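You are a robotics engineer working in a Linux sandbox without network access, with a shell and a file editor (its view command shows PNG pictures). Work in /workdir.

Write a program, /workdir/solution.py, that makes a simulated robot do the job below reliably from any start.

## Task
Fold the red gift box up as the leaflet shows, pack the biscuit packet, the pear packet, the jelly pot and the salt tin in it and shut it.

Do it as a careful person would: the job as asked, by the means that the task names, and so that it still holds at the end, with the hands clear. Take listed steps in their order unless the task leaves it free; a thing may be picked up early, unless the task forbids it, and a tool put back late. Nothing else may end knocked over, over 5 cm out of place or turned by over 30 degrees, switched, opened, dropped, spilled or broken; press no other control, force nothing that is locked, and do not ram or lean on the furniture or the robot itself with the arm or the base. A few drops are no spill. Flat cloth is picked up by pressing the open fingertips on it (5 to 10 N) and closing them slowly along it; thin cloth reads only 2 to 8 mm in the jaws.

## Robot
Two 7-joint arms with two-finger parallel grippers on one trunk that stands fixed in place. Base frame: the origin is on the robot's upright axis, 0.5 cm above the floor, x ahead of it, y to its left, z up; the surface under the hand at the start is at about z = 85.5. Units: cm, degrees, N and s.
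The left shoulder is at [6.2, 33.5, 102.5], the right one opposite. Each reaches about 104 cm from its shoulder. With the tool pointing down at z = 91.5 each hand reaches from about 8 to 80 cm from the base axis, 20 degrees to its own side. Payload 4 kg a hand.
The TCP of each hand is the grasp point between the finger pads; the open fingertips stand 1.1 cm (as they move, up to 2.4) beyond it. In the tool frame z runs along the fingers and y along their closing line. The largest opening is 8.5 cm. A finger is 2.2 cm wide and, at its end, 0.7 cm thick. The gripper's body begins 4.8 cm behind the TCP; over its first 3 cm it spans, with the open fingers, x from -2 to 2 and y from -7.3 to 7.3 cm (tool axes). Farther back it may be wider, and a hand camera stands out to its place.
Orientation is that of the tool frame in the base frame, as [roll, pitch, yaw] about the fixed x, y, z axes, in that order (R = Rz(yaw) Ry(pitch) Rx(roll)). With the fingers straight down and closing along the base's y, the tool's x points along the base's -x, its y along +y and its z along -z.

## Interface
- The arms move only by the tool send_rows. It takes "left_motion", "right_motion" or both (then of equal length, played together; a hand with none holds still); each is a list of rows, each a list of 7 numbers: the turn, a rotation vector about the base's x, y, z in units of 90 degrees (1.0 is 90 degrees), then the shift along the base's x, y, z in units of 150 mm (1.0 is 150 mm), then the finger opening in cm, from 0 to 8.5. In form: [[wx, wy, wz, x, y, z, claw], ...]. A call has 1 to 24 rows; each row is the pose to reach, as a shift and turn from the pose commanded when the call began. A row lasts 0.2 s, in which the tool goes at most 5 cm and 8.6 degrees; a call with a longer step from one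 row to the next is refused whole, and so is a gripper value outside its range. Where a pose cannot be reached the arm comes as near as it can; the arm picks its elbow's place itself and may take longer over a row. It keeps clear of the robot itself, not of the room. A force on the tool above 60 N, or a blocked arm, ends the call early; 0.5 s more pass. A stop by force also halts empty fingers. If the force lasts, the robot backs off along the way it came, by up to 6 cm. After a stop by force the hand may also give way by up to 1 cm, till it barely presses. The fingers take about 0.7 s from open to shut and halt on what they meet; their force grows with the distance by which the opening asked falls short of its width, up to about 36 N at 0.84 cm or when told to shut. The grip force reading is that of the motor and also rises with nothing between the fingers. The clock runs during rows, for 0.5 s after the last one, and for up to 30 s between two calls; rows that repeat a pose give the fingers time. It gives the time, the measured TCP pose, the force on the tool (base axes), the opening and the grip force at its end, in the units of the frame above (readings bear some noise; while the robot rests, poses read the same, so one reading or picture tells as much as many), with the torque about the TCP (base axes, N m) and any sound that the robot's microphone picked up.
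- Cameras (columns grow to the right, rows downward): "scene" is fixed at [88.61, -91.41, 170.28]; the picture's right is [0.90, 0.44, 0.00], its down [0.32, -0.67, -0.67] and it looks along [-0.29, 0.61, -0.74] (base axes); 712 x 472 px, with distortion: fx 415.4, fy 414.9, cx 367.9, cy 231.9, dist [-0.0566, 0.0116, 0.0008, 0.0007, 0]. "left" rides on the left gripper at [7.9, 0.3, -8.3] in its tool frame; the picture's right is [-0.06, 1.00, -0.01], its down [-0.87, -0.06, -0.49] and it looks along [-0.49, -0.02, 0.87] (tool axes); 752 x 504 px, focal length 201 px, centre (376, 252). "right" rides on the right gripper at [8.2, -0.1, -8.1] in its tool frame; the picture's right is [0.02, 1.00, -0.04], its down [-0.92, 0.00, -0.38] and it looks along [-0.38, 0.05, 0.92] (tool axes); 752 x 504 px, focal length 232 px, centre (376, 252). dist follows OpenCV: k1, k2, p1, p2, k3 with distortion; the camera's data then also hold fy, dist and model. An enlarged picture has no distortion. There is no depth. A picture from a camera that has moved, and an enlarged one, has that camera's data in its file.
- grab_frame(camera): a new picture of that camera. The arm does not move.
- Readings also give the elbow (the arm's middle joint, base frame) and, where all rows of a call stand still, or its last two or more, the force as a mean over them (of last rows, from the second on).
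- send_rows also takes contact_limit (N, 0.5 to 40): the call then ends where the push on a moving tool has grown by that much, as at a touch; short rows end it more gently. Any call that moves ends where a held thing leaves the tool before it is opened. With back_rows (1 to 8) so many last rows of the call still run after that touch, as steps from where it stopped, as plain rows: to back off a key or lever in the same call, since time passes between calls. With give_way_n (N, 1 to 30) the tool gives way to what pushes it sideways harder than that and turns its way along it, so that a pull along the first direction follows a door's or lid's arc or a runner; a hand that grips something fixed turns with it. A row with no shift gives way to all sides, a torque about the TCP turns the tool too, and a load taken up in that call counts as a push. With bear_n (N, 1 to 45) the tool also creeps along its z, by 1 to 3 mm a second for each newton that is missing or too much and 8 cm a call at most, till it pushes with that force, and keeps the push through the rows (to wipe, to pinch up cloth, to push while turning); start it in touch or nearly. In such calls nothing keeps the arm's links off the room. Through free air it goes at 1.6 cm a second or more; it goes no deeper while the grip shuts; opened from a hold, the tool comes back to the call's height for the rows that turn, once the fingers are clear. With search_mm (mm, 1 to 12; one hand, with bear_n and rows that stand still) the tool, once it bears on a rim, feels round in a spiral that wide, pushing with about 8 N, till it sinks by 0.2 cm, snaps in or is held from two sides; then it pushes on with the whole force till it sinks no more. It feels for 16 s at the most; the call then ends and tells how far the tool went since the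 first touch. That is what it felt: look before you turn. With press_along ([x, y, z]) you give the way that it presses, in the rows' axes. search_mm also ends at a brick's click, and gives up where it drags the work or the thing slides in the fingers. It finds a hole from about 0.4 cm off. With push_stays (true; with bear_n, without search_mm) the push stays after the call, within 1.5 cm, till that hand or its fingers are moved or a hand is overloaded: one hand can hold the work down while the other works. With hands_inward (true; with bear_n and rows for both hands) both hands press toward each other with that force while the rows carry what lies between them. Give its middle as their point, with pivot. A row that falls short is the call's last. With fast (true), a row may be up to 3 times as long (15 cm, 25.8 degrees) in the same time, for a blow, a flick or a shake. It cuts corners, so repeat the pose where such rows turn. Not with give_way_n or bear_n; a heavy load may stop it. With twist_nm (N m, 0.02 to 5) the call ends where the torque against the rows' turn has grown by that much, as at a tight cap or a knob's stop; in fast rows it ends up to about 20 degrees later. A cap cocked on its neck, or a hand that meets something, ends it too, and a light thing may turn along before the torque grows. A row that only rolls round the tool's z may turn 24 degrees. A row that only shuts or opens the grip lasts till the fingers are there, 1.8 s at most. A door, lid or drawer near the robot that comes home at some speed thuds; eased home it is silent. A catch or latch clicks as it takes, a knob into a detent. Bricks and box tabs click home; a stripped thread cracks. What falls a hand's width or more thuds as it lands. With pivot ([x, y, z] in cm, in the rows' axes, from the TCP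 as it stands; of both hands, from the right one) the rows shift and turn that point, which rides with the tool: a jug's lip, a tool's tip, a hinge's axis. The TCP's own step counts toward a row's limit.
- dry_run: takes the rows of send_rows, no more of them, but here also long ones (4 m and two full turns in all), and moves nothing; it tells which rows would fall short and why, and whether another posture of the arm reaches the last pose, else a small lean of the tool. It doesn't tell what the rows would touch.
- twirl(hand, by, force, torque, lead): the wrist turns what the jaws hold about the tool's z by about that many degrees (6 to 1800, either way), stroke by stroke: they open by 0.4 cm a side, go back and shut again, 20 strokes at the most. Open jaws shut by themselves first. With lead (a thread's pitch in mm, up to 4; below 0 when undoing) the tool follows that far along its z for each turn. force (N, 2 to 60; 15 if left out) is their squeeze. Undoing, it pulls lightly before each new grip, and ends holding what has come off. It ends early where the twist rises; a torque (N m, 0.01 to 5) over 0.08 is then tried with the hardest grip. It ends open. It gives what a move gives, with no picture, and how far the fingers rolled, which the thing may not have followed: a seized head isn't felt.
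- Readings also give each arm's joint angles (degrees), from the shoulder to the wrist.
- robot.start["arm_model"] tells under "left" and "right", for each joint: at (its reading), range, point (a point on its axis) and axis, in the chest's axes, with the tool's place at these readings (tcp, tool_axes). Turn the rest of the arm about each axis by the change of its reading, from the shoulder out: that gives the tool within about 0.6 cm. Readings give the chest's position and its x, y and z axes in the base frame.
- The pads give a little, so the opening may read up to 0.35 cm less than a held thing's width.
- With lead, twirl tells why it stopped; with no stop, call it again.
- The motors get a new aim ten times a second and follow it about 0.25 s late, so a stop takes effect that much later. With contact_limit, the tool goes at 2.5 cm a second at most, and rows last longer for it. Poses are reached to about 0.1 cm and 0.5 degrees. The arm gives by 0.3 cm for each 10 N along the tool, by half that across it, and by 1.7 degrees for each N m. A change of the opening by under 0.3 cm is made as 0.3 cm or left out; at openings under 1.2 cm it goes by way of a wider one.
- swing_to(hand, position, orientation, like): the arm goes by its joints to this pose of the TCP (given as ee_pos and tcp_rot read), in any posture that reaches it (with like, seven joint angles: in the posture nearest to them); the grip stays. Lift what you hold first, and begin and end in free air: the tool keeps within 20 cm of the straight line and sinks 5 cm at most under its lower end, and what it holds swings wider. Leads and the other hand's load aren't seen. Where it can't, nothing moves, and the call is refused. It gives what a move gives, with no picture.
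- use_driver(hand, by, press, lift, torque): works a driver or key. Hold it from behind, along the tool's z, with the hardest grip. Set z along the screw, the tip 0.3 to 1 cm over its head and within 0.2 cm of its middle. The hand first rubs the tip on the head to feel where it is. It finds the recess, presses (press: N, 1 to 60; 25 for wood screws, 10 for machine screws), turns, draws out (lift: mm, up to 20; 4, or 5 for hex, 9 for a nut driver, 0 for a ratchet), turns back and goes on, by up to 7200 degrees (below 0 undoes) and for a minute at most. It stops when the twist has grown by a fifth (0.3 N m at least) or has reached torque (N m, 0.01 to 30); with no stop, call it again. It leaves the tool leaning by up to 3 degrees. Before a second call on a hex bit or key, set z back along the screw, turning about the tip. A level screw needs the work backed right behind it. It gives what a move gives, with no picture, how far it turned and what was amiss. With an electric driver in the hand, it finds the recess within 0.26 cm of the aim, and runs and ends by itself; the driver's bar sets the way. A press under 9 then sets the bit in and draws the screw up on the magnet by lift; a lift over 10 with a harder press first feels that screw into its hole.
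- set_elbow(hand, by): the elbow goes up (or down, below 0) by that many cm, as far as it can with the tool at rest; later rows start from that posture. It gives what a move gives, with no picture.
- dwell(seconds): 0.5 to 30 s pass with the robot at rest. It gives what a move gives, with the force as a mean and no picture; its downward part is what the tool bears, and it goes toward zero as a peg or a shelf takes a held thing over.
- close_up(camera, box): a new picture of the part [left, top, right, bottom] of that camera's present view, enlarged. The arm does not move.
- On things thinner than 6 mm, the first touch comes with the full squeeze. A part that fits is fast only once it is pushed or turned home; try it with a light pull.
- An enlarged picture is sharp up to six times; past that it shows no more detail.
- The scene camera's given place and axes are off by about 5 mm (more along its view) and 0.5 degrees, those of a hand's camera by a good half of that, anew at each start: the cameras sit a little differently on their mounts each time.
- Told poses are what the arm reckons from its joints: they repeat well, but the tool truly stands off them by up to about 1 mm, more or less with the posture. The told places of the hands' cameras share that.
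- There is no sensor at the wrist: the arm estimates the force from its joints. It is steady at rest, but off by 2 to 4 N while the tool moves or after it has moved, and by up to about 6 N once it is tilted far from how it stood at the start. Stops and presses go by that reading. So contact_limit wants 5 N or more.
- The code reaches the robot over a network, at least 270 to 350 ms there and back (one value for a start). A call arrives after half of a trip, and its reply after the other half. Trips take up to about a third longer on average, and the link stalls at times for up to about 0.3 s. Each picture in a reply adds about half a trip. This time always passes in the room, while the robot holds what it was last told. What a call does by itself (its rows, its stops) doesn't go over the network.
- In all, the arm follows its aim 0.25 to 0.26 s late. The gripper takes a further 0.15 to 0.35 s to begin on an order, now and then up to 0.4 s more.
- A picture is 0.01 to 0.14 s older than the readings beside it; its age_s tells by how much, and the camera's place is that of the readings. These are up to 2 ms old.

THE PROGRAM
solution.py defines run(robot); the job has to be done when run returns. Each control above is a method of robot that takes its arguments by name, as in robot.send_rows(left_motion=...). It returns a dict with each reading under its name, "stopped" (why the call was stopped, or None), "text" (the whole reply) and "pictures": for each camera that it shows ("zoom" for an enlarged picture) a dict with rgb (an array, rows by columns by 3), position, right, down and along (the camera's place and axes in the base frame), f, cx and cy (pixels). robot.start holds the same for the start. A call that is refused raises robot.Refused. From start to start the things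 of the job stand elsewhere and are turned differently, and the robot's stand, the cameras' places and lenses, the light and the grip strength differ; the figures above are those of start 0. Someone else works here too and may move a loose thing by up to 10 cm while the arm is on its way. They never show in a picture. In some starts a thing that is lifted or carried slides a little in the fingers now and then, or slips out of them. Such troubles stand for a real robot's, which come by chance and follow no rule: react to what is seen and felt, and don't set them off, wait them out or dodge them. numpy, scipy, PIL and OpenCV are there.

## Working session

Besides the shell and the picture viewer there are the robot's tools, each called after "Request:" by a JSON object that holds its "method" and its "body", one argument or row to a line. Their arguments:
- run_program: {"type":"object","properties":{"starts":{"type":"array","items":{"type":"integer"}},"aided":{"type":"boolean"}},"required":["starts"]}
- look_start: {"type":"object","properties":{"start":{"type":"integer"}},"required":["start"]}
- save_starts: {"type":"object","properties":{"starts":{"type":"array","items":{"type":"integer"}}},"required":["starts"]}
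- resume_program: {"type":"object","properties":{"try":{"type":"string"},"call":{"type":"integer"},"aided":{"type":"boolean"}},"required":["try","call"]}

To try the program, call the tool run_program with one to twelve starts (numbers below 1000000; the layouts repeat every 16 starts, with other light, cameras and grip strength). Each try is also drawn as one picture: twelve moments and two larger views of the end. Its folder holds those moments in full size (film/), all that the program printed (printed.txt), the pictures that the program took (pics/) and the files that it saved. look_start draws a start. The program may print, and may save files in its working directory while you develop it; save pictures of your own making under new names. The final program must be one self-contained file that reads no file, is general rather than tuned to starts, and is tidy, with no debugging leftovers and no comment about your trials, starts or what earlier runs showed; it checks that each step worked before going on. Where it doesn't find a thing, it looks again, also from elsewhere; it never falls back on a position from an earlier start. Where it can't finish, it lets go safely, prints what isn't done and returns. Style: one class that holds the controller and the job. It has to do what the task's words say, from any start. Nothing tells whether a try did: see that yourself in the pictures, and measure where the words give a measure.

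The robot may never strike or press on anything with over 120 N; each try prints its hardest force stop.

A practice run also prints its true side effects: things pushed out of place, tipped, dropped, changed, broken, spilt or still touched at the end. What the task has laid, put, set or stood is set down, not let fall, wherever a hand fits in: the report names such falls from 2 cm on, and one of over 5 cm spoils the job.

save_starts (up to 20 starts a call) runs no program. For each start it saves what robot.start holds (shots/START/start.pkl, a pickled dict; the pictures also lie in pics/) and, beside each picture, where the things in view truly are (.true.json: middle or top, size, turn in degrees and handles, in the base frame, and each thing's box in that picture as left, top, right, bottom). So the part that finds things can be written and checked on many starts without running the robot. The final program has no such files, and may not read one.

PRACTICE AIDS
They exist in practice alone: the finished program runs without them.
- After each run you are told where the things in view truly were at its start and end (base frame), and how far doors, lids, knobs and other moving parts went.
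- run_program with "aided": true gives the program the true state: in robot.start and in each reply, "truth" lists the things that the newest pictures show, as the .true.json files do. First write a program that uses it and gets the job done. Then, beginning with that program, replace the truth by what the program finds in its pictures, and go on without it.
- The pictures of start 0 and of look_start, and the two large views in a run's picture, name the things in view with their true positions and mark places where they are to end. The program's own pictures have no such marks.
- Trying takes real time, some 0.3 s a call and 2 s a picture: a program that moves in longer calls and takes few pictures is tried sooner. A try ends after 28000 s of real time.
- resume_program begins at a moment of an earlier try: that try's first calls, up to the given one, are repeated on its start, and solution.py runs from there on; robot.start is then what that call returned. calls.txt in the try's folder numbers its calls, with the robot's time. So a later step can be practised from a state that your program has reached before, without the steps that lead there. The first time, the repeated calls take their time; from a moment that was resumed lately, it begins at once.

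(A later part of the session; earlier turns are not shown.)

```bash
cd /workdir; cat src/1_head* src/2_motion*
```

```text
"""Fold the red gift box, pack the four things in it and shut it.

Most places are given in the box frame: the origin is on the table under the
middle of the box's floor, u runs toward the lid, v to the left and z up.
Units are cm, degrees and N.
"""
import contextlib
import functools
import itertools
from collections import namedtuple

import cv2
import numpy as np
from scipy.ndimage import map_coordinates
from scipy.spatial.transform import Rotation

U, V, UP = np.eye(3)
SIDE = {"left": 1, "right": -1}
OTHER = {"left": "right", "right": "left"}
SHOULDER = {hand: np.array([6.2, 33.5 * s, 102.5]) for hand, s in SIDE.items()}
JOINT_SIGNS = {hand: np.resize([s, 1], 7) for hand, s in SIDE.items()}
UPPER_ARM, FOREARM, WRIST_TO_TCP = 42.0, 31.4, 31.0
NEAREST, FARTHEST = 27.0, 70.0  # usable distance from shoulder to wrist
STIFFNESS = 15.0                # N per cm that a hand is held off its aim
PAD = 1.1                       # half a finger's width
FINGER = 1.3                    # a finger's thickness above its tip
CARD = 0.2
EDGE_NOISE = 0.25               # of one outline point, allowing for errors that neighbours share
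CREASE_TIME = 8.0               # a fold held this long keeps 60 % of its angle
TIP = {"right": 15.0, "left": 22.0}  # how far each hand tips the box for the other
LID_HINGE = np.array([6.2, 0.0, 5.9])
LID = 12.0

# What is packed, in order: width over length, height, the tint of the label's
# border, the hand's lean, and the place (u) and side (v) in the box.
Kind = namedtuple("Kind", "slim height tint lean u side")
KINDS = {
    "biscuit packet": Kind(0.60, 2.6, (-0.58, -0.22, 0.78), 20, 0.4, 1),
    "pear packet": Kind(0.57, 2.45, (0.48, 0.33, -0.81), 20, 0.4, -1),
    "jelly pot": Kind(1.0, 3.2, (0.61, 0.15, -0.78), 20, 2.9, 0),
    "salt tin": Kind(1.0, 2.6, (-0.23, 0.79, -0.56), 10, -2.2, 0),
}
Thing = namedtuple("Thing", "top yaw length")
Fit = namedtuple("Fit", "agreeing red box folds")


def mirrored(half):
    return half + [(u, -v) for u, v in reversed(half)]


def cut_pattern():
    """The flat blank: name -> (parent, point on the hinge, outward way, outline)."""
    wall = [(6.1, 9.85), (11.93, 9.85)]
    ear = [(6.35, 9.85), (6.35, 15.1), (6.7, 15.55), (10.15, 15.55), (11.59, 13.0), (11.77, 9.85)]
    wing = [(12.15, 9.25), (12.58, 10.82), (13.7, 12.06), (15.32, 13.24), (17.18, 14.27),
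            (21.66, 14.27), (23.45, 9.25)]
    panels = {
        "floor": (None, (0, 0), (1, 0), mirrored([(-6.1, 10.05), (6.1, 10.05)])),
        "front": ("floor", (-6.1, 0), (-1, 0),
                  mirrored([(-u, v) for u, v in wall] + [(-11.93, 1.1), (-11.0, 0.5)])),
        "back": ("floor", (6.1, 0), (1, 0), mirrored(wall)),
        "lid": ("back", (11.93, 0), (1, 0), mirrored([(11.93, 9.25), (23.9, 9.25)])),
        "tuck": ("lid", (23.9, 0), (1, 0), mirrored([(23.9, 8.86), (27.6, 8.86), (29.15, 7.3)])),
    }
    for side, s in SIDE.items():
        for name, parent, hinge, outline in (
                ("front ear", "front", 9.85, [(-u, v) for u, v in ear]),
                ("back ear", "back", 9.85, ear),
                ("wing", "lid", 9.25, wing),
                ("wall", "floor", 10.1, [(-6.05, 10.05), (-6.05, 15.9), (6.05, 15.9), (6.05, 10.05)]),
                ("rim", f"{side} wall", 15.9, [(-5.9, 15.9), (-5.9, 16.35), (5.9, 16.35), (5.9, 15.9)]),
                ("lining", f"{side} rim", 16.35, [(-5.9, 16.35), (-5.6, 22.05), (5.6, 22.05), (5.9, 16.35)])):
            panels[f"{side} {name}"] = (parent, (0, s * hinge), (0, s), [(u, s * v) for u, v in outline])
    return panels


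PANELS = cut_pattern()


def sin(angle):
    return np.sin(np.radians(angle))


def cos(angle):
    return np.cos(np.radians(angle))


def unit(vector):
    return np.asarray(vector, float) / np.linalg.norm(vector, axis=-1, keepdims=True)


def heading(angle):
    return np.array([cos(angle), sin(angle), 0.0])


def azimuth(vector):
    return np.degrees(np.arctan2(vector[1], vector[0]))


def wrapped(angle):
    return (angle + 180) % 360 - 180


def rotation(axis, angle):
    return cv2.Rodrigues(unit(axis) * np.radians(angle))[0]


def tool(yaw, lean=0.0, toward=0.0):
    """Fingers down, the camera's side toward `yaw`, the wrist leaning to the azimuth `toward`."""
    return rotation(heading(toward + 90), lean) @ rotation(UP, yaw) @ np.diag([1.0, -1.0, -1.0])


def tip_length(gap):
    """How far the fingertips stand beyond the TCP at this opening."""
    return np.sqrt(5.7 ** 2 - (gap / 2 - 0.55) ** 2) - 3.27


def fingertip(pose):
    position, axes, gap = pose
    return position + axes[:, 2] * tip_length(gap)


def shifted(pose, shift):
    return pose[0] + shift, pose[1], pose[2]


def backed(pose, distance):
    return shifted(pose, -distance * pose[1][:, 2])


def opened(pose, gap):
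    return pose[0], pose[1], gap


def turned(pose, point, axis, angle):
    turn = rotation(axis, angle)
    return point + turn @ (pose[0] - point), turn @ pose[1], pose[2]


def arc(pose, point, axis, angle, step=4.0):
    count = max(1, int(np.ceil(abs(angle) / step)))
    return [turned(pose, point, axis, angle * (i + 1) / count) for i in range(count)]


def arm_line(hand, pose):
    """From the shoulder to the wrist."""
    return backed(pose, WRIST_TO_TCP)[0] - SHOULDER[hand]


def stretch(hand, pose):
    return np.linalg.norm(arm_line(hand, pose))


def strain(hand, pose):
    """How far the pose lies outside the arm's easy reach and the wrist's easy twist."""
    span, twist = stretch(hand, pose), wrapped(azimuth(pose[1][:, 0]) - azimuth(arm_line(hand, pose)))
    return max(0, span - FARTHEST + 2, NEAREST + 3 - span) + max(0, abs(twist) - 145) / 5


def relaxed(hand, pose):
    """The pose, leant about the fingertip toward the shoulder as far as its reach needs."""
    tip = fingertip(pose)
    for _ in range(20):
        if stretch(hand, pose) > FARTHEST:
            pose = turned(pose, tip, np.cross(UP, SHOULDER[hand] - tip), 2)
    return pose


def pose_of(hand, joints, gap=0.0):
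    position, axes = SHOULDER[hand], np.eye(3)
    for angle, axis, length in zip(joints, (-UP, V, UP, V, UP, V, UP), (0, 0, UPPER_ARM, 0, FOREARM, 0, WRIST_TO_TCP)):
        axes = axes @ rotation(axis, angle)
        position = position + length * axes[:, 2]
    return position, axes * [-1, -1, 1], gap


def posture(hand, pose):
    """Joint angles for the pose: the elbow up, and the wrist as far from its end stops as can be."""
    line, span = arm_line(hand, pose), stretch(hand, pose)
    elbow = np.degrees(np.arccos(min(1, (span ** 2 - UPPER_ARM ** 2 - FOREARM ** 2) / (2 * UPPER_ARM * FOREARM))))
    lift = np.degrees(np.arccos(line[2] / span)) - azimuth([UPPER_ARM + FOREARM * cos(elbow), FOREARM * sin(elbow)])
    arm = [-azimuth(line), lift, 0.0, elbow]
    forearm = rotation(UP, azimuth(line)) @ rotation(V, lift + elbow)
    a, b, c = Rotation.from_matrix(forearm.T @ pose[1] * [-1, -1, 1]).as_euler("ZYZ", degrees=True)
    wrists = (a, b, c), (wrapped(a + 180), -b, wrapped(c + 180))
    return np.r_[arm, min(wrists, key=lambda wrist: max(1.25 * abs(wrist[0]), abs(wrist[2])))]


def blendable(hand, pose):
    """Position, lean and yaw. The yaw wraps at the wrist's end stop, which blends so avoid."""
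    position, axes, _ = pose
    axis = np.cross(axes[:, 2], UP)
    size = max(np.linalg.norm(axis), 1e-9)
    lean = axis / size * np.arctan2(size, -axes[2, 2])
    middle = azimuth(arm_line(hand, pose))
    yaw = middle + wrapped(azimuth(cv2.Rodrigues(-lean)[0] @ axes[:, 0]) - middle)
    return np.r_[position, lean, yaw]


def blend(hand, poses, step, turn):
    """The way on from the first pose, cut into steps of `step` cm and `turn` degrees at most."""
    path = []
    for last, pose in zip(poses, poses[1:]):
        start = blendable(hand, last)
        change = blendable(hand, pose) - start
        angle = np.degrees(np.linalg.norm(change[3:6])) + abs(change[6])
        count = 1 + int(0.999 * max(np.linalg.norm(change[:3]) / step, angle / turn))
        for mix in np.linspace(start, start + change, count + 1)[1:]:
            path.append((mix[:3], cv2.Rodrigues(mix[3:6])[0] @ tool(mix[6]), pose[2]))
    return path


def clearance(pose, points):
    """The least distance from the points to the hand: fingers, links, body, camera and wrist."""
    half = pose[2] / 2
    low = np.array([[-PAD, half, 0], [-2, half, 3.5], [-2.5, -8, 7], [0, -2.5, 9], [-5.5, -4.5, 10.4]])
    high = np.array([[PAD, half + FINGER, 3.5], [2, half + 2.8, 7], [2.5, 7.3, 11], [9.5, 2.5, 14], [4.5, 4.5, 30]])
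    seen = (points - fingertip(pose)) @ pose[1] * [1, 1, -1]
    seen[:, 1] = np.abs(seen[:, 1])
    return np.maximum(low - seen[:, None], seen[:, None] - high).max(axis=2).min()


def edge_points(outline, spacing=0.5):
    """Points along a closed outline, clear of its corners, and the way each edge runs."""
    corners = np.c_[outline, np.zeros(len(outline))]
    points, ways = [], []
    for a, b in zip(corners, np.roll(corners, -1, axis=0)):
        for distance in np.arange(0.4, np.linalg.norm(b - a) - 0.3, spacing):
            ways.append(unit(b - a))
            points.append(a + distance * ways[-1])
    return np.array(points), np.array(ways)


def project(camera, points):
    position, axes, focal, centre = camera
    seen = (points - position) @ axes
    return np.clip(centre + focal * seen[..., :2] / np.maximum(seen[..., 2:], 0.5), -9000, 9000)


def on_plane(camera, pixels, height):
    position, axes, focal, centre = camera
    rays = np.c_[(pixels - centre) / focal, np.ones(len(pixels))] @ axes.T
    return position + rays * (height - position[2]) / np.minimum(rays[:, 2:], -0.05)


def sample(image, pixels):
    return map_coordinates(image, [pixels[..., 1], pixels[..., 0]], order=1, cval=np.nan)


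def redness(rgb):
    """Above 0.25 on the red card and near 0 on wood and grey, in sun and in shade."""
    tint = np.log(rgb + 8) @ np.float32([1, -1.5, 0.5])
    return tint - np.clip(np.percentile(tint[::4, ::4], 30), -0.3, 0.25)


class GiftBoxJob:
    """The controller and the job. A hand's pose is (TCP position, tool axes, opening)."""

    def __init__(self, robot):
        self.robot = robot
        self.reply = robot.start
        self.aim = {hand: opened(self.measured(hand), 8.5) for hand in SIDE}
        self.unloaded = {}
        self.clicks = 0
        self.mount = {name: np.zeros(7) for name in ("left", "right", "scene")}
        self.edges = {name: edge_points(panel[3]) for name, panel in PANELS.items()}
        self.table = 85.5
        self.box = None
        self.blank = None
        self.folds = dict.fromkeys(PANELS, 0.0)
        self.locked = {"floor"}
        self.things = {}
        self.held = None
        self.done = []

    # Frames and readings

    @property
    def axes(self):
        return rotation(UP, self.box[2])

    def point(self, place, box=None):
        x, y, yaw = self.box if box is None else box
        return np.array([x, y, self.table]) + rotation(UP, yaw) @ np.asarray(place, float)

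    def local(self, point):
        return self.axes.T @ (point - self.point([0, 0, 0]))

    def at(self, place, axes, gap=0.0, corner=(0.0, 0.0), box=None):
        """The pose that puts the fingertips' point `corner` (tool x, y) at a place of the box frame."""
        axes = rotation(UP, (self.box if box is None else box)[2]) @ axes
        return self.point(place, box) - axes @ [*corner, tip_length(gap)], axes, gap

    def measured(self, hand):
        axes = Rotation.from_euler("xyz", self.reply[f"{hand}_tcp_rot"], degrees=True).as_matrix()
        return np.array(self.reply[f"{hand}_ee_pos"], float), axes, self.gap(hand)

    def joints(self, hand):
        return JOINT_SIGNS[hand] * self.reply[f"{hand}_joint angles"]

    def gap(self, hand):
        return self.reply[f"{hand}_finger_gap"]

    def force(self, hand):
        """The force on the hand, in the box's axes."""
        return self.axes.T @ self.reply.get(f"{hand}_mean force", self.reply[f"{hand}_contact_force"])

    # Motion

    def note(self, reply):
        self.reply = reply
        self.clicks += str(reply.get("heard", "")).count("click")

    def resync(self, hand):
        self.aim[hand] = opened(self.measured(hand), self.aim[hand][2])

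    def move(self, hand, *poses, step=3.0, turn=8.0, **options):
        """Go through the poses, `step` cm and `turn` degrees a row at most. False if stopped."""
        while poses:
            position, axes, _ = self.aim[hand]
            path = blend(hand, [self.aim[hand], *poses], step, turn)
            part, poses = path[:24], path[24:]
            rows = [np.r_[Rotation.from_matrix(r @ axes.T).as_rotvec(degrees=True) / 90,
                          (p - position) / 15, np.clip(gap, 0, 8.5)].tolist() for p, r, gap in part]
            self.note(self.robot.send_rows(**{f"{hand}_motion": rows}, **options))
            self.aim[hand] = part[-1]
            if self.reply["stopped"] or "out of reach" in self.reply["text"]:
                self.resync(hand)
            if self.reply["stopped"]:
                return False
        return True

    def travel(self, hand, *poses):
        """Move through free air. The fingertip goes straight; the hand turns so that no joint winds up."""
        path, last, joints = [], self.aim[hand], self.joints(hand)
        for pose in poses:
            goal = posture(hand, pose)
            for share in np.linspace(0, 1, 2 + int(np.abs(goal - joints).max() / 15))[1:-1]:
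                between = pose_of(hand, joints + share * (goal - joints), pose[2])
                path.append(shifted(between, (1 - share) * fingertip(last) + share * fingertip(pose) - fingertip(between)))
            path.append(pose)
            last, joints = pose, goal
        self.move(hand, *path, step=4.0)
        if abs(self.joints(hand)[2]) > 35 and joints[1] > 12:
            self.note(self.robot.set_elbow(hand=hand, by=30))
        if np.linalg.norm(self.measured(hand)[0] - last[0]) > 0.2:
            self.resync(hand)
            self.move(hand, last)

    def hop(self, hand, pose):
        """Travel level, at the height of the higher end."""
        rise = pose[0][2] - self.aim[hand][0][2]
        self.travel(hand, shifted(self.aim[hand], rise * UP) if rise > 0 else shifted(pose, -rise * UP), pose)

    def grip(self, hand, gap):
        """Set the opening; gives the opening that the fingers came to."""
        pose = opened(self.aim[hand], gap)
        self.move(hand, pose, pose)
        return self.gap(hand)

    def wait(self, seconds=CREASE_TIME):
        self.note(self.robot.dwell(seconds=seconds))

    def press(self, hand, force):
        """Bear straight down and keep doing so; the slant offsets the arm's own outward give."""
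        outward = heading(azimuth(self.aim[hand][0] - SHOULDER[hand]))
        way = unit(-0.35 * outward - UP)
        self.move(hand, *[self.aim[hand]] * 5, bear_n=force, push_stays=True, press_along=way.tolist())
        self.resync(hand)
        self.unloaded[hand] = self.aim[hand]
        self.aim[hand] = shifted(self.aim[hand], 0.8 * way * force / STIFFNESS)

    def ease(self, hand):
        """End a press without leaving its place."""
        if hand in self.unloaded:
            self.move(hand, self.unloaded.pop(hand), step=1.0)

    def let_go(self, hand, gap=2.5):
        self.ease(hand)
        if gap:
            self.grip(hand, gap)
        clear = shifted(self.aim[hand], 3 * UP)
        self.move(hand, clear, shifted(backed(clear, 4), 3 * UP), step=2.0)
        self.resync(hand)

    def park(self, hand):
        """Wait beside the box with the camera on it, and with the upper arm short of upright."""
        s = SIDE[hand]
        v, z = (24, 16) if hand == "left" else (-18, 24)
        poses = [relaxed(hand, self.at([u, v, z], tool(-25 * s, 17 - u, 150 * s))) for u in range(-8, 9)]
        pose = next((p for p in poses if posture(hand, p)[1] > 10 and stretch(hand, p) > NEAREST + 5), poses[-1])
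        self.travel(hand, pose)
        self.unwind(hand, pose)

    def unwind(self, hand, pose):
        """Swing the arm to its usual posture for the pose, if it is far from that."""
        like = posture(hand, pose)
        if np.abs(like - self.joints(hand)).max() > 80:
            orientation = Rotation.from_matrix(pose[1]).as_euler("xyz", degrees=True)
            with contextlib.suppress(self.robot.Refused):
                self.note(self.robot.swing_to(hand=hand, position=pose[0].tolist(), orientation=orientation.tolist(),
                                              like=(like * JOINT_SIGNS[hand]).tolist()))
                self.resync(hand)
```

```bash
cd /workdir; cat src/3_vision* src/4_fold*
```

```text
    # Seeing the box

    @staticmethod
    def view(name, picture):
        rgb = cv2.GaussianBlur(np.asarray(picture["rgb"], np.float32), (0, 0), 0.8)
        return {"name": name, "rgb": rgb, "red": redness(rgb), "f": picture["f"],
                "centre": np.array([picture["cx"], picture["cy"]]) - 0.5,
                "position": np.array(picture["position"], float),
                "axes": np.column_stack([picture[key] for key in ("right", "down", "along")])}

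    def snap(self, name):
        return self.view(name, self.robot.grab_frame(camera=name)["pictures"][name])

    def camera(self, view, mount=None):
        """The view's camera, corrected by how it truly sits: turn, shift and focal length in %."""
        mount = self.mount[view["name"]] if mount is None else mount
        return (view["position"] + view["axes"] @ mount[3:6],
                view["axes"] @ cv2.Rodrigues(np.radians(mount[:3]))[0],
                view["f"] * (1 + mount[6] / 100), view["centre"])

    def assemble(self, box, folds):
        """For each panel, the turn and shift that take it from the cut pattern to the base frame."""
        placed = {None: (rotation(UP, box[2]), self.point([0, 0, CARD / 2], box))}
        for name, (parent, hinge, way, _) in PANELS.items():
            turn, shift = placed[parent]
            hinge = np.array([*hinge, 0.0])
            fold = rotation([way[1], -way[0], 0], folds[name])
            placed[name] = turn @ fold, shift + turn @ (hinge - fold @ hinge)
        del placed[None]
        return placed

    @staticmethod
    def silhouette(camera, placed, shape):
        mask = np.zeros(shape, np.uint8)
        for name, (turn, shift) in placed.items():
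            pixels = project(camera, np.array(PANELS[name][3]) @ turn[:, :2].T + shift)
            cv2.fillPoly(mask, [np.int32(np.round(pixels * 16))], 1, shift=4)
        return mask

    def overlap(self, views, box, folds):
        """Red pixels less plainly other ones that the box would cover; a dark gripper may hide it."""
        placed, total = self.assemble(box, folds), 0.0
        for view in views:
            if "vote" not in view:
                view["vote"] = np.where(view["red"] > 0.25, 1.0, -1.0 * (view["rgb"][..., 0] > 85))
            total += view["vote"][self.silhouette(self.camera(view), placed, view["red"].shape) > 0].sum()
        return total

    def rim_points(self, camera, placed):
        """Points along every panel's edge, on the face that the camera sees, and the edges' ways."""
        points, ways = [], []
        for name, (turn, shift) in placed.items():
            face = turn[:, 2] * np.sign(turn[:, 2] @ (camera[0] - shift)) * CARD / 2
            points.append(self.edges[name][0] @ turn.T + shift + face)
            ways.append(self.edges[name][1] @ turn.T)
        return np.vstack(points), np.vstack(ways)

    def match_edges(self, view, reach):
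        """Find the card's outline within `reach` cm of where it is expected.

        Gives the rim points' indices, the pixels found and the outward normals, scaled to cm.
        """
        camera, placed = self.camera(view), self.assemble(self.box, self.folds)
        mask = self.silhouette(camera, placed, view["red"].shape).astype(np.float32)
        points, ways = self.rim_points(camera, placed)
        pixels = project(camera, points)
        scale = np.maximum((points - camera[0]) @ camera[1][:, 2], 0.5) / camera[2]
        normals = unit(project(camera, points + 0.05 * ways) - pixels + 1e-9)[:, ::-1] * [1, -1]
        ahead, behind = (np.max([sample(mask, pixels + s * d * normals) for d in (3, 6)], axis=0) for s in (1, -1))
        normals[ahead > behind] *= -1
        index = np.flatnonzero((np.minimum(ahead, behind) < 0.1) & (scale * camera[2] > 5))
        pixels, normals, scale = pixels[index], normals[index], scale[index]
        offsets = np.linspace(-reach, reach, 61) / scale[:, None]

        def profile(image, extra):
            return sample(image, pixels[:, None] + (offsets + extra)[..., None] * normals[:, None])

        contrast = view["rgb"] @ np.float32([1, -1.6, 0])
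        slope = profile(contrast, -0.7) - profile(contrast, 0.7)
        plausible = ((profile(view["red"], -2) > 0.28) & (profile(view["red"], 2) < 0.22)
                     & (profile(view["rgb"][..., 0], 3) > 0.8 * profile(view["rgb"][..., 0], -3)))
        slope = np.where(plausible, slope, 0)
        best = slope.argmax(axis=1)
        good = (slope.max(axis=1) > 5) & (best > 0) & (best < 60)
        found = pixels + offsets[np.arange(len(best)), best, None] * normals
        return index[good], found[good], (normals * scale[:, None])[good]

    def fit(self, views, loose, cameras=()):
        """Fit the box's place, the `loose` folds (name -> spread) and the cameras' mounts to the outline.

        Gives for each view the number of outline points that agree with the result.
        """
        expected = np.r_[self.box, [self.folds[name] for name in loose], np.zeros(7 * len(cameras))]
        spread = np.r_[0.6, 0.6, 2.5, list(loose.values()), [0.3, 0.3, 0.3, 0.25, 0.25, 0.35, 0.4] * len(cameras)]

        def errors(change):
            state = expected + change * spread
            self.box = state[:3]
            self.folds.update(zip(loose, state[3:]))
            self.mount.update(zip(cameras, state[3 + len(loose):].reshape(-1, 7)))
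            placed, parts = self.assemble(self.box, self.folds), []
            for view, (index, found, normals) in zip(views, matches):
                camera = self.camera(view)
                pixels = project(camera, self.rim_points(camera, placed)[0][index])
                parts.append(((pixels - found) * normals).sum(axis=1))
            return np.concatenate(parts)

        change, identity = np.zeros(len(spread)), np.eye(len(spread))
        for reach in (1.2, 0.8, 0.5, 0.3, 0.3):
            matches = [self.match_edges(view, reach) for view in views]
            base, start = errors(change), change
            slopes = np.column_stack([(errors(change + 1e-3 * step) - base) / 1e-3 for step in identity])
            for _ in range(6):
                weighted = slopes.T / EDGE_NOISE ** 2 / (1 + (4 * (base + slopes @ (change - start)) / reach) ** 2)
                change = np.linalg.solve(weighted @ slopes + identity, weighted @ (slopes @ start - base))
            agreeing = np.abs(errors(change)) < 0.1
        return [part.sum() for part in np.split(agreeing, np.cumsum([len(match[0]) for match in matches])[:-1])]

    def search(self, views, stride):
        """Climb to the place where the box covers the most red."""
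        box = self.box
        best = self.overlap(views, box, self.folds)
        while stride > 0.4:
            trials = [box + s * stride * step for step in np.diag([1.0, 1.0, 4.0]) for s in (1, -1)]
            scores = [self.overlap(views, trial, self.folds) for trial in trials]
            if max(scores) > best:
                box, best = trials[np.argmax(scores)], max(scores)
            else:
                stride /= 2
        return box

    def look(self, hands, *doubtful):
        """Measure anew where the box stands, and how far the `doubtful` panels are folded."""
        views = [self.snap(hand) for hand in hands.split()]
        self.locate(views, doubtful)
        return views

    def locate(self, views, doubtful):
        """Fit from what is expected. A fit from elsewhere wins if it matches more outline and covers more red."""
        expected, elsewhere = dict(self.folds), self.search(views, 4.0)
        loose = {name: 8.0 if name in doubtful else 2.0 for name in PANELS if name not in self.locked}

        def attempt(best, box, folds):
            self.box, self.folds = box, dict(folds)
            agreeing, red = sum(self.fit(views, loose)), self.overlap(views, self.box, self.folds)
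            if best and (agreeing < best.agreeing + 5 or red < 1.005 * best.red):
                return best
            return Fit(agreeing, red, self.box, {**expected, **{name: self.folds[name] for name in doubtful}})

        best = attempt(attempt(None, self.box, expected), elsewhere, expected)
        for name in doubtful:
            trials = [{**best.folds, name: angle} for angle in expected[name] + np.arange(-120, 61, 6)]
            best = attempt(best, best.box, max(
                trials, key=lambda folds: self.overlap(views, best.box, folds) - 3 * abs(folds[name] - expected[name])))
        self.box, self.folds = best.box, best.folds

    def spot_blank(self, views):
        """Slide the cut pattern over a map of the table's red; gives the best place and its share of red."""
        xs, ys = np.arange(0.0, 110.0), np.arange(-80.0, 80.0)
        grid = np.stack([*np.meshgrid(xs, ys), np.full((len(ys), len(xs)), self.table)], axis=-1)
        seen = np.array([sample(view["red"], project(self.camera(view), grid)) for view in views])
        red = np.float32((seen > 0.25).sum(axis=0) / np.maximum(np.isfinite(seen).sum(axis=0), 1))
        best = (0.0, None)
        for yaw in range(-180, 180, 3):
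            pattern = np.zeros((69, 69), np.float32)
            for *_, outline in PANELS.values():
                corners = np.array(outline) @ rotation(UP, yaw)[:2, :2].T + 34
                cv2.fillPoly(pattern, [np.int32(np.round(corners * 16))], 1, shift=4)
            kernel = (2 * pattern - cv2.dilate(pattern, np.ones((7, 7)))) / pattern.sum()
            _, share, _, (i, j) = cv2.minMaxLoc(cv2.filter2D(red, -1, kernel, borderType=cv2.BORDER_CONSTANT))
            if share > best[0]:
                best = (share, np.array([xs[i], ys[j], float(yaw)]))
        return best[1], best[0]

    def feel_table(self):
        self.travel("right", self.at([0, 0, 3.5], tool(0)))
        self.require(not self.move("right", self.at([0, 0, -3], tool(0)), step=0.3, contact_limit=6),
                     "the table isn't felt")
        self.press("right", 8)
        self.table = fingertip(self.measured("right"))[2] - CARD
        self.let_go("right", 0)

    def measure_blank(self):
        """Fit the blank and both hand cameras to views from several sides; False if they disagree."""
        views = []
        for place, axes in (([-7, -2, 19], tool(0, 12, 180)), ([3, -6, 17], tool(80))):
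            self.travel("right", self.at(place, axes))
            views.append(self.snap("right"))
        self.box = self.search(views[-1:], 4.0)
        self.fit(views[-1:], {})
        self.feel_table()
        views.append(self.snap("right"))
        self.park("right")
        for place, axes in (([-4, 12, 17], tool(20, 30, 140)), ([4.5, 5.5, 12], tool(75, 35, 90)),
                            ([3, 8, 12], tool(-20, 30, 100))):
            self.travel("left", relaxed("left", self.at(place, axes)))
            views.append(self.snap("left"))
        return min(self.fit(views, {}, tuple(SIDE))) > 40

    def survey(self):
        """Find the blank, the table's height and, roughly, the things."""
        views = {name: self.view(name, picture) for name, picture in self.robot.start["pictures"].items()}
        for hand, s in SIDE.items():
            self.unwind(hand, (np.array([40.0, 5 + 18 * s, 115]), tool(-25 * s), 0.0))
        for _ in range(3):
            self.box, share = self.spot_blank(views.values())
            if share > 0.35 and self.measure_blank():
                self.blank = self.box.copy()
                self.things = self.read_labels(views["left"], self.table + 4)
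                return
            for hand, s in SIDE.items():
                self.travel(hand, (np.array([45.0, 18 * s, 115]), tool(-25 * s), 0.0))
            views = {name: self.snap(name) for name in views}
        self.require(False, "the flat box isn't to be seen")

    @staticmethod
    def require(condition, trouble):
        if not condition:
            raise RuntimeError(trouble)

    # Folding the walls

    def pin(self, place, yaw, force):
        """The left fingertip holds the box's floor down."""
        def pose():
            return relaxed("left", self.at([*place, 1.1], tool(yaw, 35, 90)))

        for _ in range(4):
            aimed = self.box
            self.travel("left", shifted(pose(), 7 * UP))
            self.move("left", pose())
            self.look("left right")
            if np.linalg.norm((self.box - aimed)[:2]) < 0.7:
                return self.press("left", force)
            self.move("left", shifted(self.aim["left"], 7 * UP))
        self.require(False, "the box doesn't stay in its place")

    def pry(self, hinge, outward, length, preload):
        """Lift a flat panel's free edge by friction: push it toward its hinge and rise along its arc."""
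        way = heading(outward)

        def at(radius, height):
            return self.at(np.r_[hinge, height] + radius * way, tool(outward + 180), corner=(PAD, 0))

        self.travel("right", at(length + 0.7, 8))
        depth = 0.8
        self.move("right", at(length + 0.7, 2), at(length + 0.6, 0.4),
                  *[at(length - d, -0.2) for d in (-0.6, -0.5, 0.3, depth)])
        for _ in range(4):
            missing = preload - way @ self.force("right")
            if missing < 2 or depth > 2.4:
                break
            depth += missing / STIFFNESS
            self.move("right", at(length - depth, -0.2))
        slid = length - way @ self.axes.T @ (self.measured("right")[0] - at(0, 0)[0])
        self.move("right", *[at(length * cos(a) - slid - (depth - slid) * min(1, (64 - a) / 40), length * sin(a))
                             for a in range(0, 41, 4)])

    def crease(self, hand, way_in, way_out, limit=16):
        """Push a panel well past its place, give the fold time to set and let it spring back. False if it jams."""
        if not self.move(hand, *way_in, step=1.1, contact_limit=limit):
            self.move(hand, way_in[0], backed(way_in[0], 8), step=1.5)
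            return False
        self.wait()
        return self.move(hand, *way_out, step=2.0)

    def fold_until(self, hand, panel, least, action, tries=4):
        """Repeat an action till it goes through and the camera sees the panel folded far enough."""
        for _ in range(tries):
            through = action()
            self.folds[panel] = 90.0
            self.look(hand, panel)
            if through and self.folds[panel] >= least:
                self.folds[panel] = 90.0
                return
        self.require(False, f"the {panel} panel doesn't stay folded")

    def raise_front(self):
        def at(u, v, z):
            return self.at([u, v, z], tool(0), corner=(PAD, 0))

        self.pry([-6.1, 5.5], 180, 5.83, 20)
        self.move("right", at(-7, 5.5, 3.4), at(-11.5, 5.5, 3.4), step=1.2)
        self.move("right", at(-11.5, -1.8, 2.2))
        return self.crease("right", [at(-8, -1.8, 3.4), at(-2.7, -1.8, 3.4), at(-1.95, -1.8, 2.25)],
                           [at(-3.5, -1.8, 4), at(-8.5, -1.8, 4), at(-10, -1.8, 9)], 30)

    def raise_right_back_ear(self):
        def at(v, z):
< truncated lines 290-293 >
... 2.3)], [at(8, 4.3), at(12, 4.3), at(14, 9)])

    def sweep_ear(self, hand, end):
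        """Turn in the ear on the hand's side of the upright front (end -1) or back (end 1) wall.

        At the front the finger rises as it goes, so that the ear's corner doesn't dig into the side panel.
        """
        s = SIDE[hand]

        def at(angle, lift=0.0):
            height = lift + (3.3 if end > 0 else np.interp(angle, [-20, 70], [1.8, 3.0]))
            if hand == "right":
                axes = tool(0)
            elif end < 0:
                axes = tool(50, 20, 130)
            else:
                axes = tool(np.clip(0.7 * angle, 0, 72), 45 - 0.15 * max(0, angle), 115 + 0.25 * max(0, angle))
            normal = np.array([end * cos(angle), s * sin(angle), 0])
            along = np.array([-end * sin(angle), s * cos(angle), 0])
            stand_off = PAD * abs(axes[:, 0] @ normal) + 1.2 * abs(axes[:, 1] @ normal)
            radius = 3.7 if end > 0 and angle < 50 else 4.3
            return relaxed(hand, self.at([6.1 * end, 9.85 * s, height] + radius * along + stand_off * normal, axes))

        first = -22 if end > 0 else -55
        self.travel(hand, backed(at(first), 8))
        self.move(hand, at(first), step=1.5)
        return self.crease(hand, [at(a) for a in np.linspace(first, 155, 20)], [at(a) for a in range(140, 49, -15)] + [at(50, 6)])

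    def raise_back(self):
        """Lever the back wall up by its right ear, stroke by stroke, and keep hold of that ear."""
        def grasp(angle, lean):
            place = np.array([6.1, -9.85, 0]) + rotation(-V, angle) @ [2.1, 0, 2.0]
            return self.at(place, tool(0, lean, 180))

        last_lean = next((a for a in range(42, 32, -1) if stretch("right", self.tipped("right", grasp(90, a))) > NEAREST), 32)
        for _ in range(7):
            angle = self.folds["back"]
            leans = np.arange(max(-35, angle + last_lean - 89.5), 20)
            lean = next((a for a in leans if stretch("right", backed(grasp(angle, a), 5)) < FARTHEST + 1), 20)
            pose = opened(grasp(angle, lean), 6)
            self.travel("right", backed(pose, 5))
            self.move("right", pose, step=1.5)
            top = angle + last_lean - lean
            if 0.1 < self.grip("right", 0) < 0.5:
                hinge, axis = self.point([6.1, 0, 0.1]), -self.axes[:, 1]
                if top > 86:
                    self.let_go("left", 0)
                    self.park("left")
                    self.move("right", *arc(self.aim["right"], hinge, axis, 89.5 - angle))
                    self.press("right", 35)
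                    self.folds["back"] = 91.5
                    return
                self.move("right", *arc(self.aim["right"], hinge, axis, top - angle))
                self.wait()
                self.folds["back"] = 0.6 * top - 7
                self.move("right", *arc(self.aim["right"], hinge, axis, self.folds["back"] - top))
            self.grip("right", 6)
            self.move("right", backed(self.aim["right"], 5))
            self.look("left right", "back")
        self.require(False, "the back wall doesn't come up")

    def square_front(self):
        """Push the front wall upright again, so that its ears lie low enough for the side to roll over them."""
        def at(u, z):
            return relaxed("left", self.at([u, 5, z], tool(0, 20, 160), corner=(PAD, 0)))

        self.travel("left", at(-9, 9))
        self.move("left", at(-9, 4.5), at(-7.5, 4.5), step=1.5)
        self.move("left", at(-6.0, 4.5), step=0.3)
        self.move("left", at(-9, 4.5), at(-8, 10))

    def push_wing_back(self):
        """Bend the left wing backward, out of the way of the rising side panel."""
        way = [relaxed("left", self.at([6 + 4.2 * sin(a), 9.25 + 4.2 * cos(a), 12.3], tool(-40, 35, 140), corner=(PAD, 0)))
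               for a in range(-30, 51, 16)]
        self.travel("left", shifted(way[0], -2 * self.axes[:, 0]))
        self.move("left", *way, step=0.8)
        self.wait(2)
        self.move("left", *way[::-1])
        self.folds["left wing"] = -21.0

    def tipped(self, holder, pose, share=1.0):
        """A pose that goes along as the box is tipped over the floor's edge on the holding hand's side."""
        s = SIDE[holder]
        return turned(pose, self.point([0, 10.05 * s, 0]), -s * self.axes[:, 0], share * TIP[holder])

    def raise_side(self, hand):
        """The other hand tips the box so that a finger gets under the side panel and stands it up."""
        s, holder = SIDE[hand], OTHER[hand]

        def at(radius, angle):
            place = [-0.5, s * (10.2 + radius * cos(angle)), radius * sin(angle)]
            pose = self.at(place, rotation(V, -10) @ tool(-90 * s, 45, 90 * s), corner=(PAD, 0))
            return relaxed(hand, self.tipped(holder, pose))

        self.ease(holder)
        start = self.aim[holder]
        line = arm_line(holder, self.tipped(holder, start))
        shift = max(0, NEAREST - 1 - np.linalg.norm(line)) * heading(azimuth(line))
        tipping = [shifted(self.tipped(holder, start, share), share * shift) for share in np.linspace(0, 1, 10)]
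        self.box = self.box + shift
        self.travel(hand, at(14, 20))
        self.move(holder, *tipping)
        self.press(holder, 12)
        self.move(hand, at(12.9, -3), at(10.7, -14), step=1.1)
        way = (10.2, -5), (9.8, 5), (9.4, 20), (9.2, 38), (9.1, 55), (8.3, 66), (7, 76), (5.3, 85), (5, 92)
        raised = self.crease(hand, [at(*place) for place in way], [at(6.5, 70), at(9, 50), at(14, 40)])
        self.ease(holder)
        self.move(holder, *[self.tipped(holder, shifted(start, shift), share) for share in np.linspace(1, 0, 10)])
        self.press(holder, 15)
        if "back" not in self.locked:
            self.slacken_back()
        return raised

    def slacken_back(self):
        """Let the back wall lean out a little, so that the side's rim passes inside its top corner."""
        self.press("right", 7)
        self.ease("right")
        self.move("right", *arc(self.aim["right"], self.point([6.1, 0, 0]), self.axes[:, 1], 4, 1))
        self.press("right", 7)

    def roll_side(self, hand):
        """One open finger rolls the lining over the ears; then both squeeze it onto the wall."""
        s, wide = SIDE[hand], 4.2

        def at(v, z, lean, gap=wide, pitch=None):
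            axes = rotation(-V, pitch or fitting) @ tool(0, lean, 90 * s)
            return self.at([1, s * v, z], axes, gap, (0, s * gap / 2))

        fitting = next((a for a in range(22, 36) if stretch(hand, at(6, 2.6, 0, pitch=a)) < FARTHEST + 1), 36)
        self.travel(hand, at(20.5, 8.5, 20))
        self.move(hand, at(19.4, 6, 20), *[at(10.4 + r * cos(a), r * sin(a), 13 + a / 5)
                                           for r, a in zip((9.5, 9, 8.6, 8.3, 8.3), range(45, 86, 10))], step=1.0)
        self.move(hand, *[at(10.4 - r * cos(a), 6 + r * sin(a), 30) for r, a in ((2.3, 70), (2.8, 50), (3.4, 30), (3.7, 10), (3.7, 0))],
                  step=0.5)
        self.move(hand, *[at(10.3 - wide * cos(a), z, a) for a, z in ((20, 4.8), (10, 3.7), (0, 2.6))],
                  step=0.5, turn=3.0)
        for gap in (3.4, 2.6, 1.8, 1.2, 0.3):
            self.move(hand, *[at(10.25 - max(gap, 0.5), 2.2, 0, gap)] * 2)
        doubled = 0.5 < self.gap(hand) < 0.9
        self.let_go(hand)
        return doubled

    def seat_tabs(self, hand):
        """Press on the side wall's rim till its two tabs have clicked into the slots."""
        pose = relaxed(hand, self.at([0, 9.8 * SIDE[hand], 6.3], tool(0, 28, 180), corner=(-PAD, 0)))
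        self.travel(hand, shifted(pose, 2 * UP))
        self.grip(hand, 0)
        self.move(hand, pose, step=1.0)
        for force in (10, 18, 28):
            self.press(hand, force)
            self.wait(1)
            self.ease(hand)
            if self.clicks >= 2:
                break
        self.let_go(hand, 0)
        return self.clicks >= 2

    def wall_grip(self, hand, box=None):
        return self.at([-2.3, 9.85 * SIDE[hand], 3.0], tool(0, 30, 180), box=box)

    def hold_wall(self, hand):
        for _ in range(3):
            pose = opened(self.wall_grip(hand), 3)
            self.travel(hand, shifted(pose, self.axes @ [-2, 0, 7]))
            self.look(hand)
            self.move(hand, opened(self.wall_grip(hand), 3), step=1.5)
            if 0.5 < self.grip(hand, 0) < 0.9:
                return self.press(hand, 12)
            self.let_go(hand)
        self.require(False, f"the {hand} wall can't be held")

    def slide(self, holder, needs, dislike):
        """Slide the box, within the room that the blank took, to where the poses `needs(box)` are in easy reach."""
        room = cv2.convexHull(np.float32([corner for panel in PANELS.values() for corner in panel[3]]))

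        def cost(box):
            strains = [strain(*need) ** 2 for need in needs(box) + [(holder, self.wall_grip(holder, box))]]
            return 3 * sum(strains) + dislike(box) + np.abs(box - self.box) @ [0.3, 0.3, 0.1]

        places = []
        for u, v, turn in itertools.product(range(-3, 6), range(-2, 13), range(-40, 41, 5)):
            corners = np.array(PANELS["floor"][3]) @ rotation(UP, turn)[:2, :2].T + [u, v]
            if all(cv2.pointPolygonTest(room, tuple(corner), True) > -0.6 for corner in corners):
                places.append(np.r_[self.point([u, v, 0], self.blank)[:2], self.blank[2] + turn])
        goal = min(places, key=cost)
        self.ease(holder)
        start, middle, change = self.aim[holder], self.point([0, 0, 0]), goal - self.box
        self.move(holder, *[shifted(turned(start, middle, UP, t * change[2]), [*(t * change[:2]), 0.15])
                            for t in np.linspace(0, 1, 12)])
        self.box = goal
        self.press(holder, 12)

    def toward_leaflet(self, box):
        """Dislike of places that leave the right hand little room on the box's right."""
        side = heading(self.blank[2] + 90)[:2]
        return (12 - side @ (box - self.blank)[:2]) ** 2

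    def fold_side(self, hand):
        self.clicks = 0
        self.require(any(self.raise_side(hand) and self.roll_side(hand) for _ in range(3)), f"the {hand} side doesn't roll over")
        parts = [f"{hand} {part}" for part in ("wall", "rim", "lining", "front ear", "back ear")]
        self.folds.update(dict.fromkeys(parts, 90.0), front=89.0, back=88.5)
        self.locked.update(parts, ["front", "back"])
        for _ in range(3):
            self.look(hand)
            if self.seat_tabs(hand):
                return
        self.require(False, f"the {hand} side doesn't lock")

    def fold_walls(self):
        self.pin([5, 7.5], -40, 40)
        self.fold_until("right", "front", 78, self.raise_front)
        self.fold_until("right", "right front ear", 70, lambda: self.sweep_ear("right", -1))
        self.fold_until("right", "right back ear", 70, self.raise_right_back_ear)
        self.let_go("left", 0)
        self.pin([-1, 4.1], 80, 20)
        self.raise_back()
        self.look("left", "back")
        self.fold_until("left", "left front ear", 70, lambda: self.sweep_ear("left", -1))
        self.square_front()
        self.push_wing_back()
        self.travel("left", relaxed("left", self.at([0, 19, 10], tool(0, 45, 115))))
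        self.fold_until("left", "left back ear", 70, lambda: self.sweep_ear("left", 1))
        self.fold_side("left")
        self.hold_wall("left")
        self.let_go("right")
        self.park("right")
        self.slide("left", lambda box: [("right", self.at([0, -v, 6], tool(0, 30, toward), box=box))
                                        for v, toward in ((21, -135), (10, 180))], self.toward_leaflet)
        self.look("right")
        self.fold_side("right")

    # Creasing the lid's flaps

    def wing_pose(self, hand, u, v, z, gap=4.6, box=None):
        """Jaws astride the upright lid's side; u and v place the near finger from the wing's hinge."""
        s = SIDE[hand]
        return self.at([6.6 + u, s * (9.25 + v), z], tool(-90 * s, 38, 90 * s), gap, (PAD, s * gap / 2), box)

    def fold_wing(self, hand):
        """Sweep the wing round with one finger, then squeeze it toward the lid with both."""
        def at(*place):
            return self.wing_pose(hand, *place)

        self.travel(hand, backed(at(-4, 3.5, 11), 9), backed(at(3.3, 3.5, 11), 7))
        self.move(hand, at(3.3, 3.5, 11), step=2.0)
        self.move(hand, at(1.3, 3.6, 11), at(-1.2, 3.4, 10.6), at(-3.7, 2.6, 9.6), at(-4, 1.6, 10), at(-4, 0.5, 10.8),
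                  at(-3.8, -1, 12), at(-3.4, -2, 13), *[at(-2.8, -2.7, 13, 3.0)] * 2, step=0.7)
        self.move(hand, *[at(-1.4, -2.7, 13, 1.6)] * 2, step=1.1)
        self.wait()
        return self.move(hand, at(-3.4, -1, 13), at(-3.4, 1.5, 13), backed(at(-3.4, 1.5, 13), 8), step=2.0)

    def tuck_grip(self, lid, tuck, radius, gap=0.0, box=None):
        """The left jaws on the tuck flap; the lid and the flap lean forward from upright by these angles."""
        place = LID_HINGE + 2 * V + LID * rotation(-V, lid) @ UP + radius * rotation(-V, tuck) @ UP
        return self.at(place, rotation(-V, tuck) @ tool(90, 38, 90), gap, box=box)

    def fold_tuck(self):
        """Bend the tuck flap forward and the lid backward, which also leaves the box wide open."""
        for _ in range(3):
            lid = self.folds["back"] + self.folds["lid"] - 90
            tuck = lid + self.folds["tuck"]
            self.travel("left", backed(self.tuck_grip(lid, tuck, 7.5, 7), 5), self.tuck_grip(lid, tuck, 7.5, 7))
            self.move("left", self.tuck_grip(lid, tuck, 3, 7), step=1.5)
            held = 0.1 < self.grip("left", 0) < 0.5
            if held:
                way = [self.tuck_grip(*angles, 2) for angles in np.linspace([lid, tuck], [-48, 57], 15)]
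                self.move("left", *way)
                self.wait(5)
                self.move("left", *way[:7:-1])
                self.folds.update(lid=-24.0, tuck=62.0)
            self.grip("left", 4)
            self.move("left", backed(self.aim["left"], 9))
            self.look("left", "lid", "tuck")
            if held and self.folds["tuck"] > 40:
                return
        self.require(False, "the tuck flap doesn't stay folded")

    def crease_lid(self):
        for hand in ("right", "left"):
            holder = OTHER[hand]

            def needs(box):
                poses = [backed(self.wing_pose(hand, 3.3, 3.5, 11, box=box), 7)]
                if hand == "left":
                    poses.append(self.tuck_grip(0, 0, 7.5, box=box))
                return [(hand, pose) for pose in poses]

            if hand == "left":
                self.hold_wall(holder)
                self.let_go(hand)
            self.park(hand)
            self.slide(holder, needs, self.toward_leaflet)
            self.look(hand, "lid")
            self.fold_until(hand, f"{hand} wing", 70, lambda: self.fold_wing(hand))
        self.fold_tuck()
```

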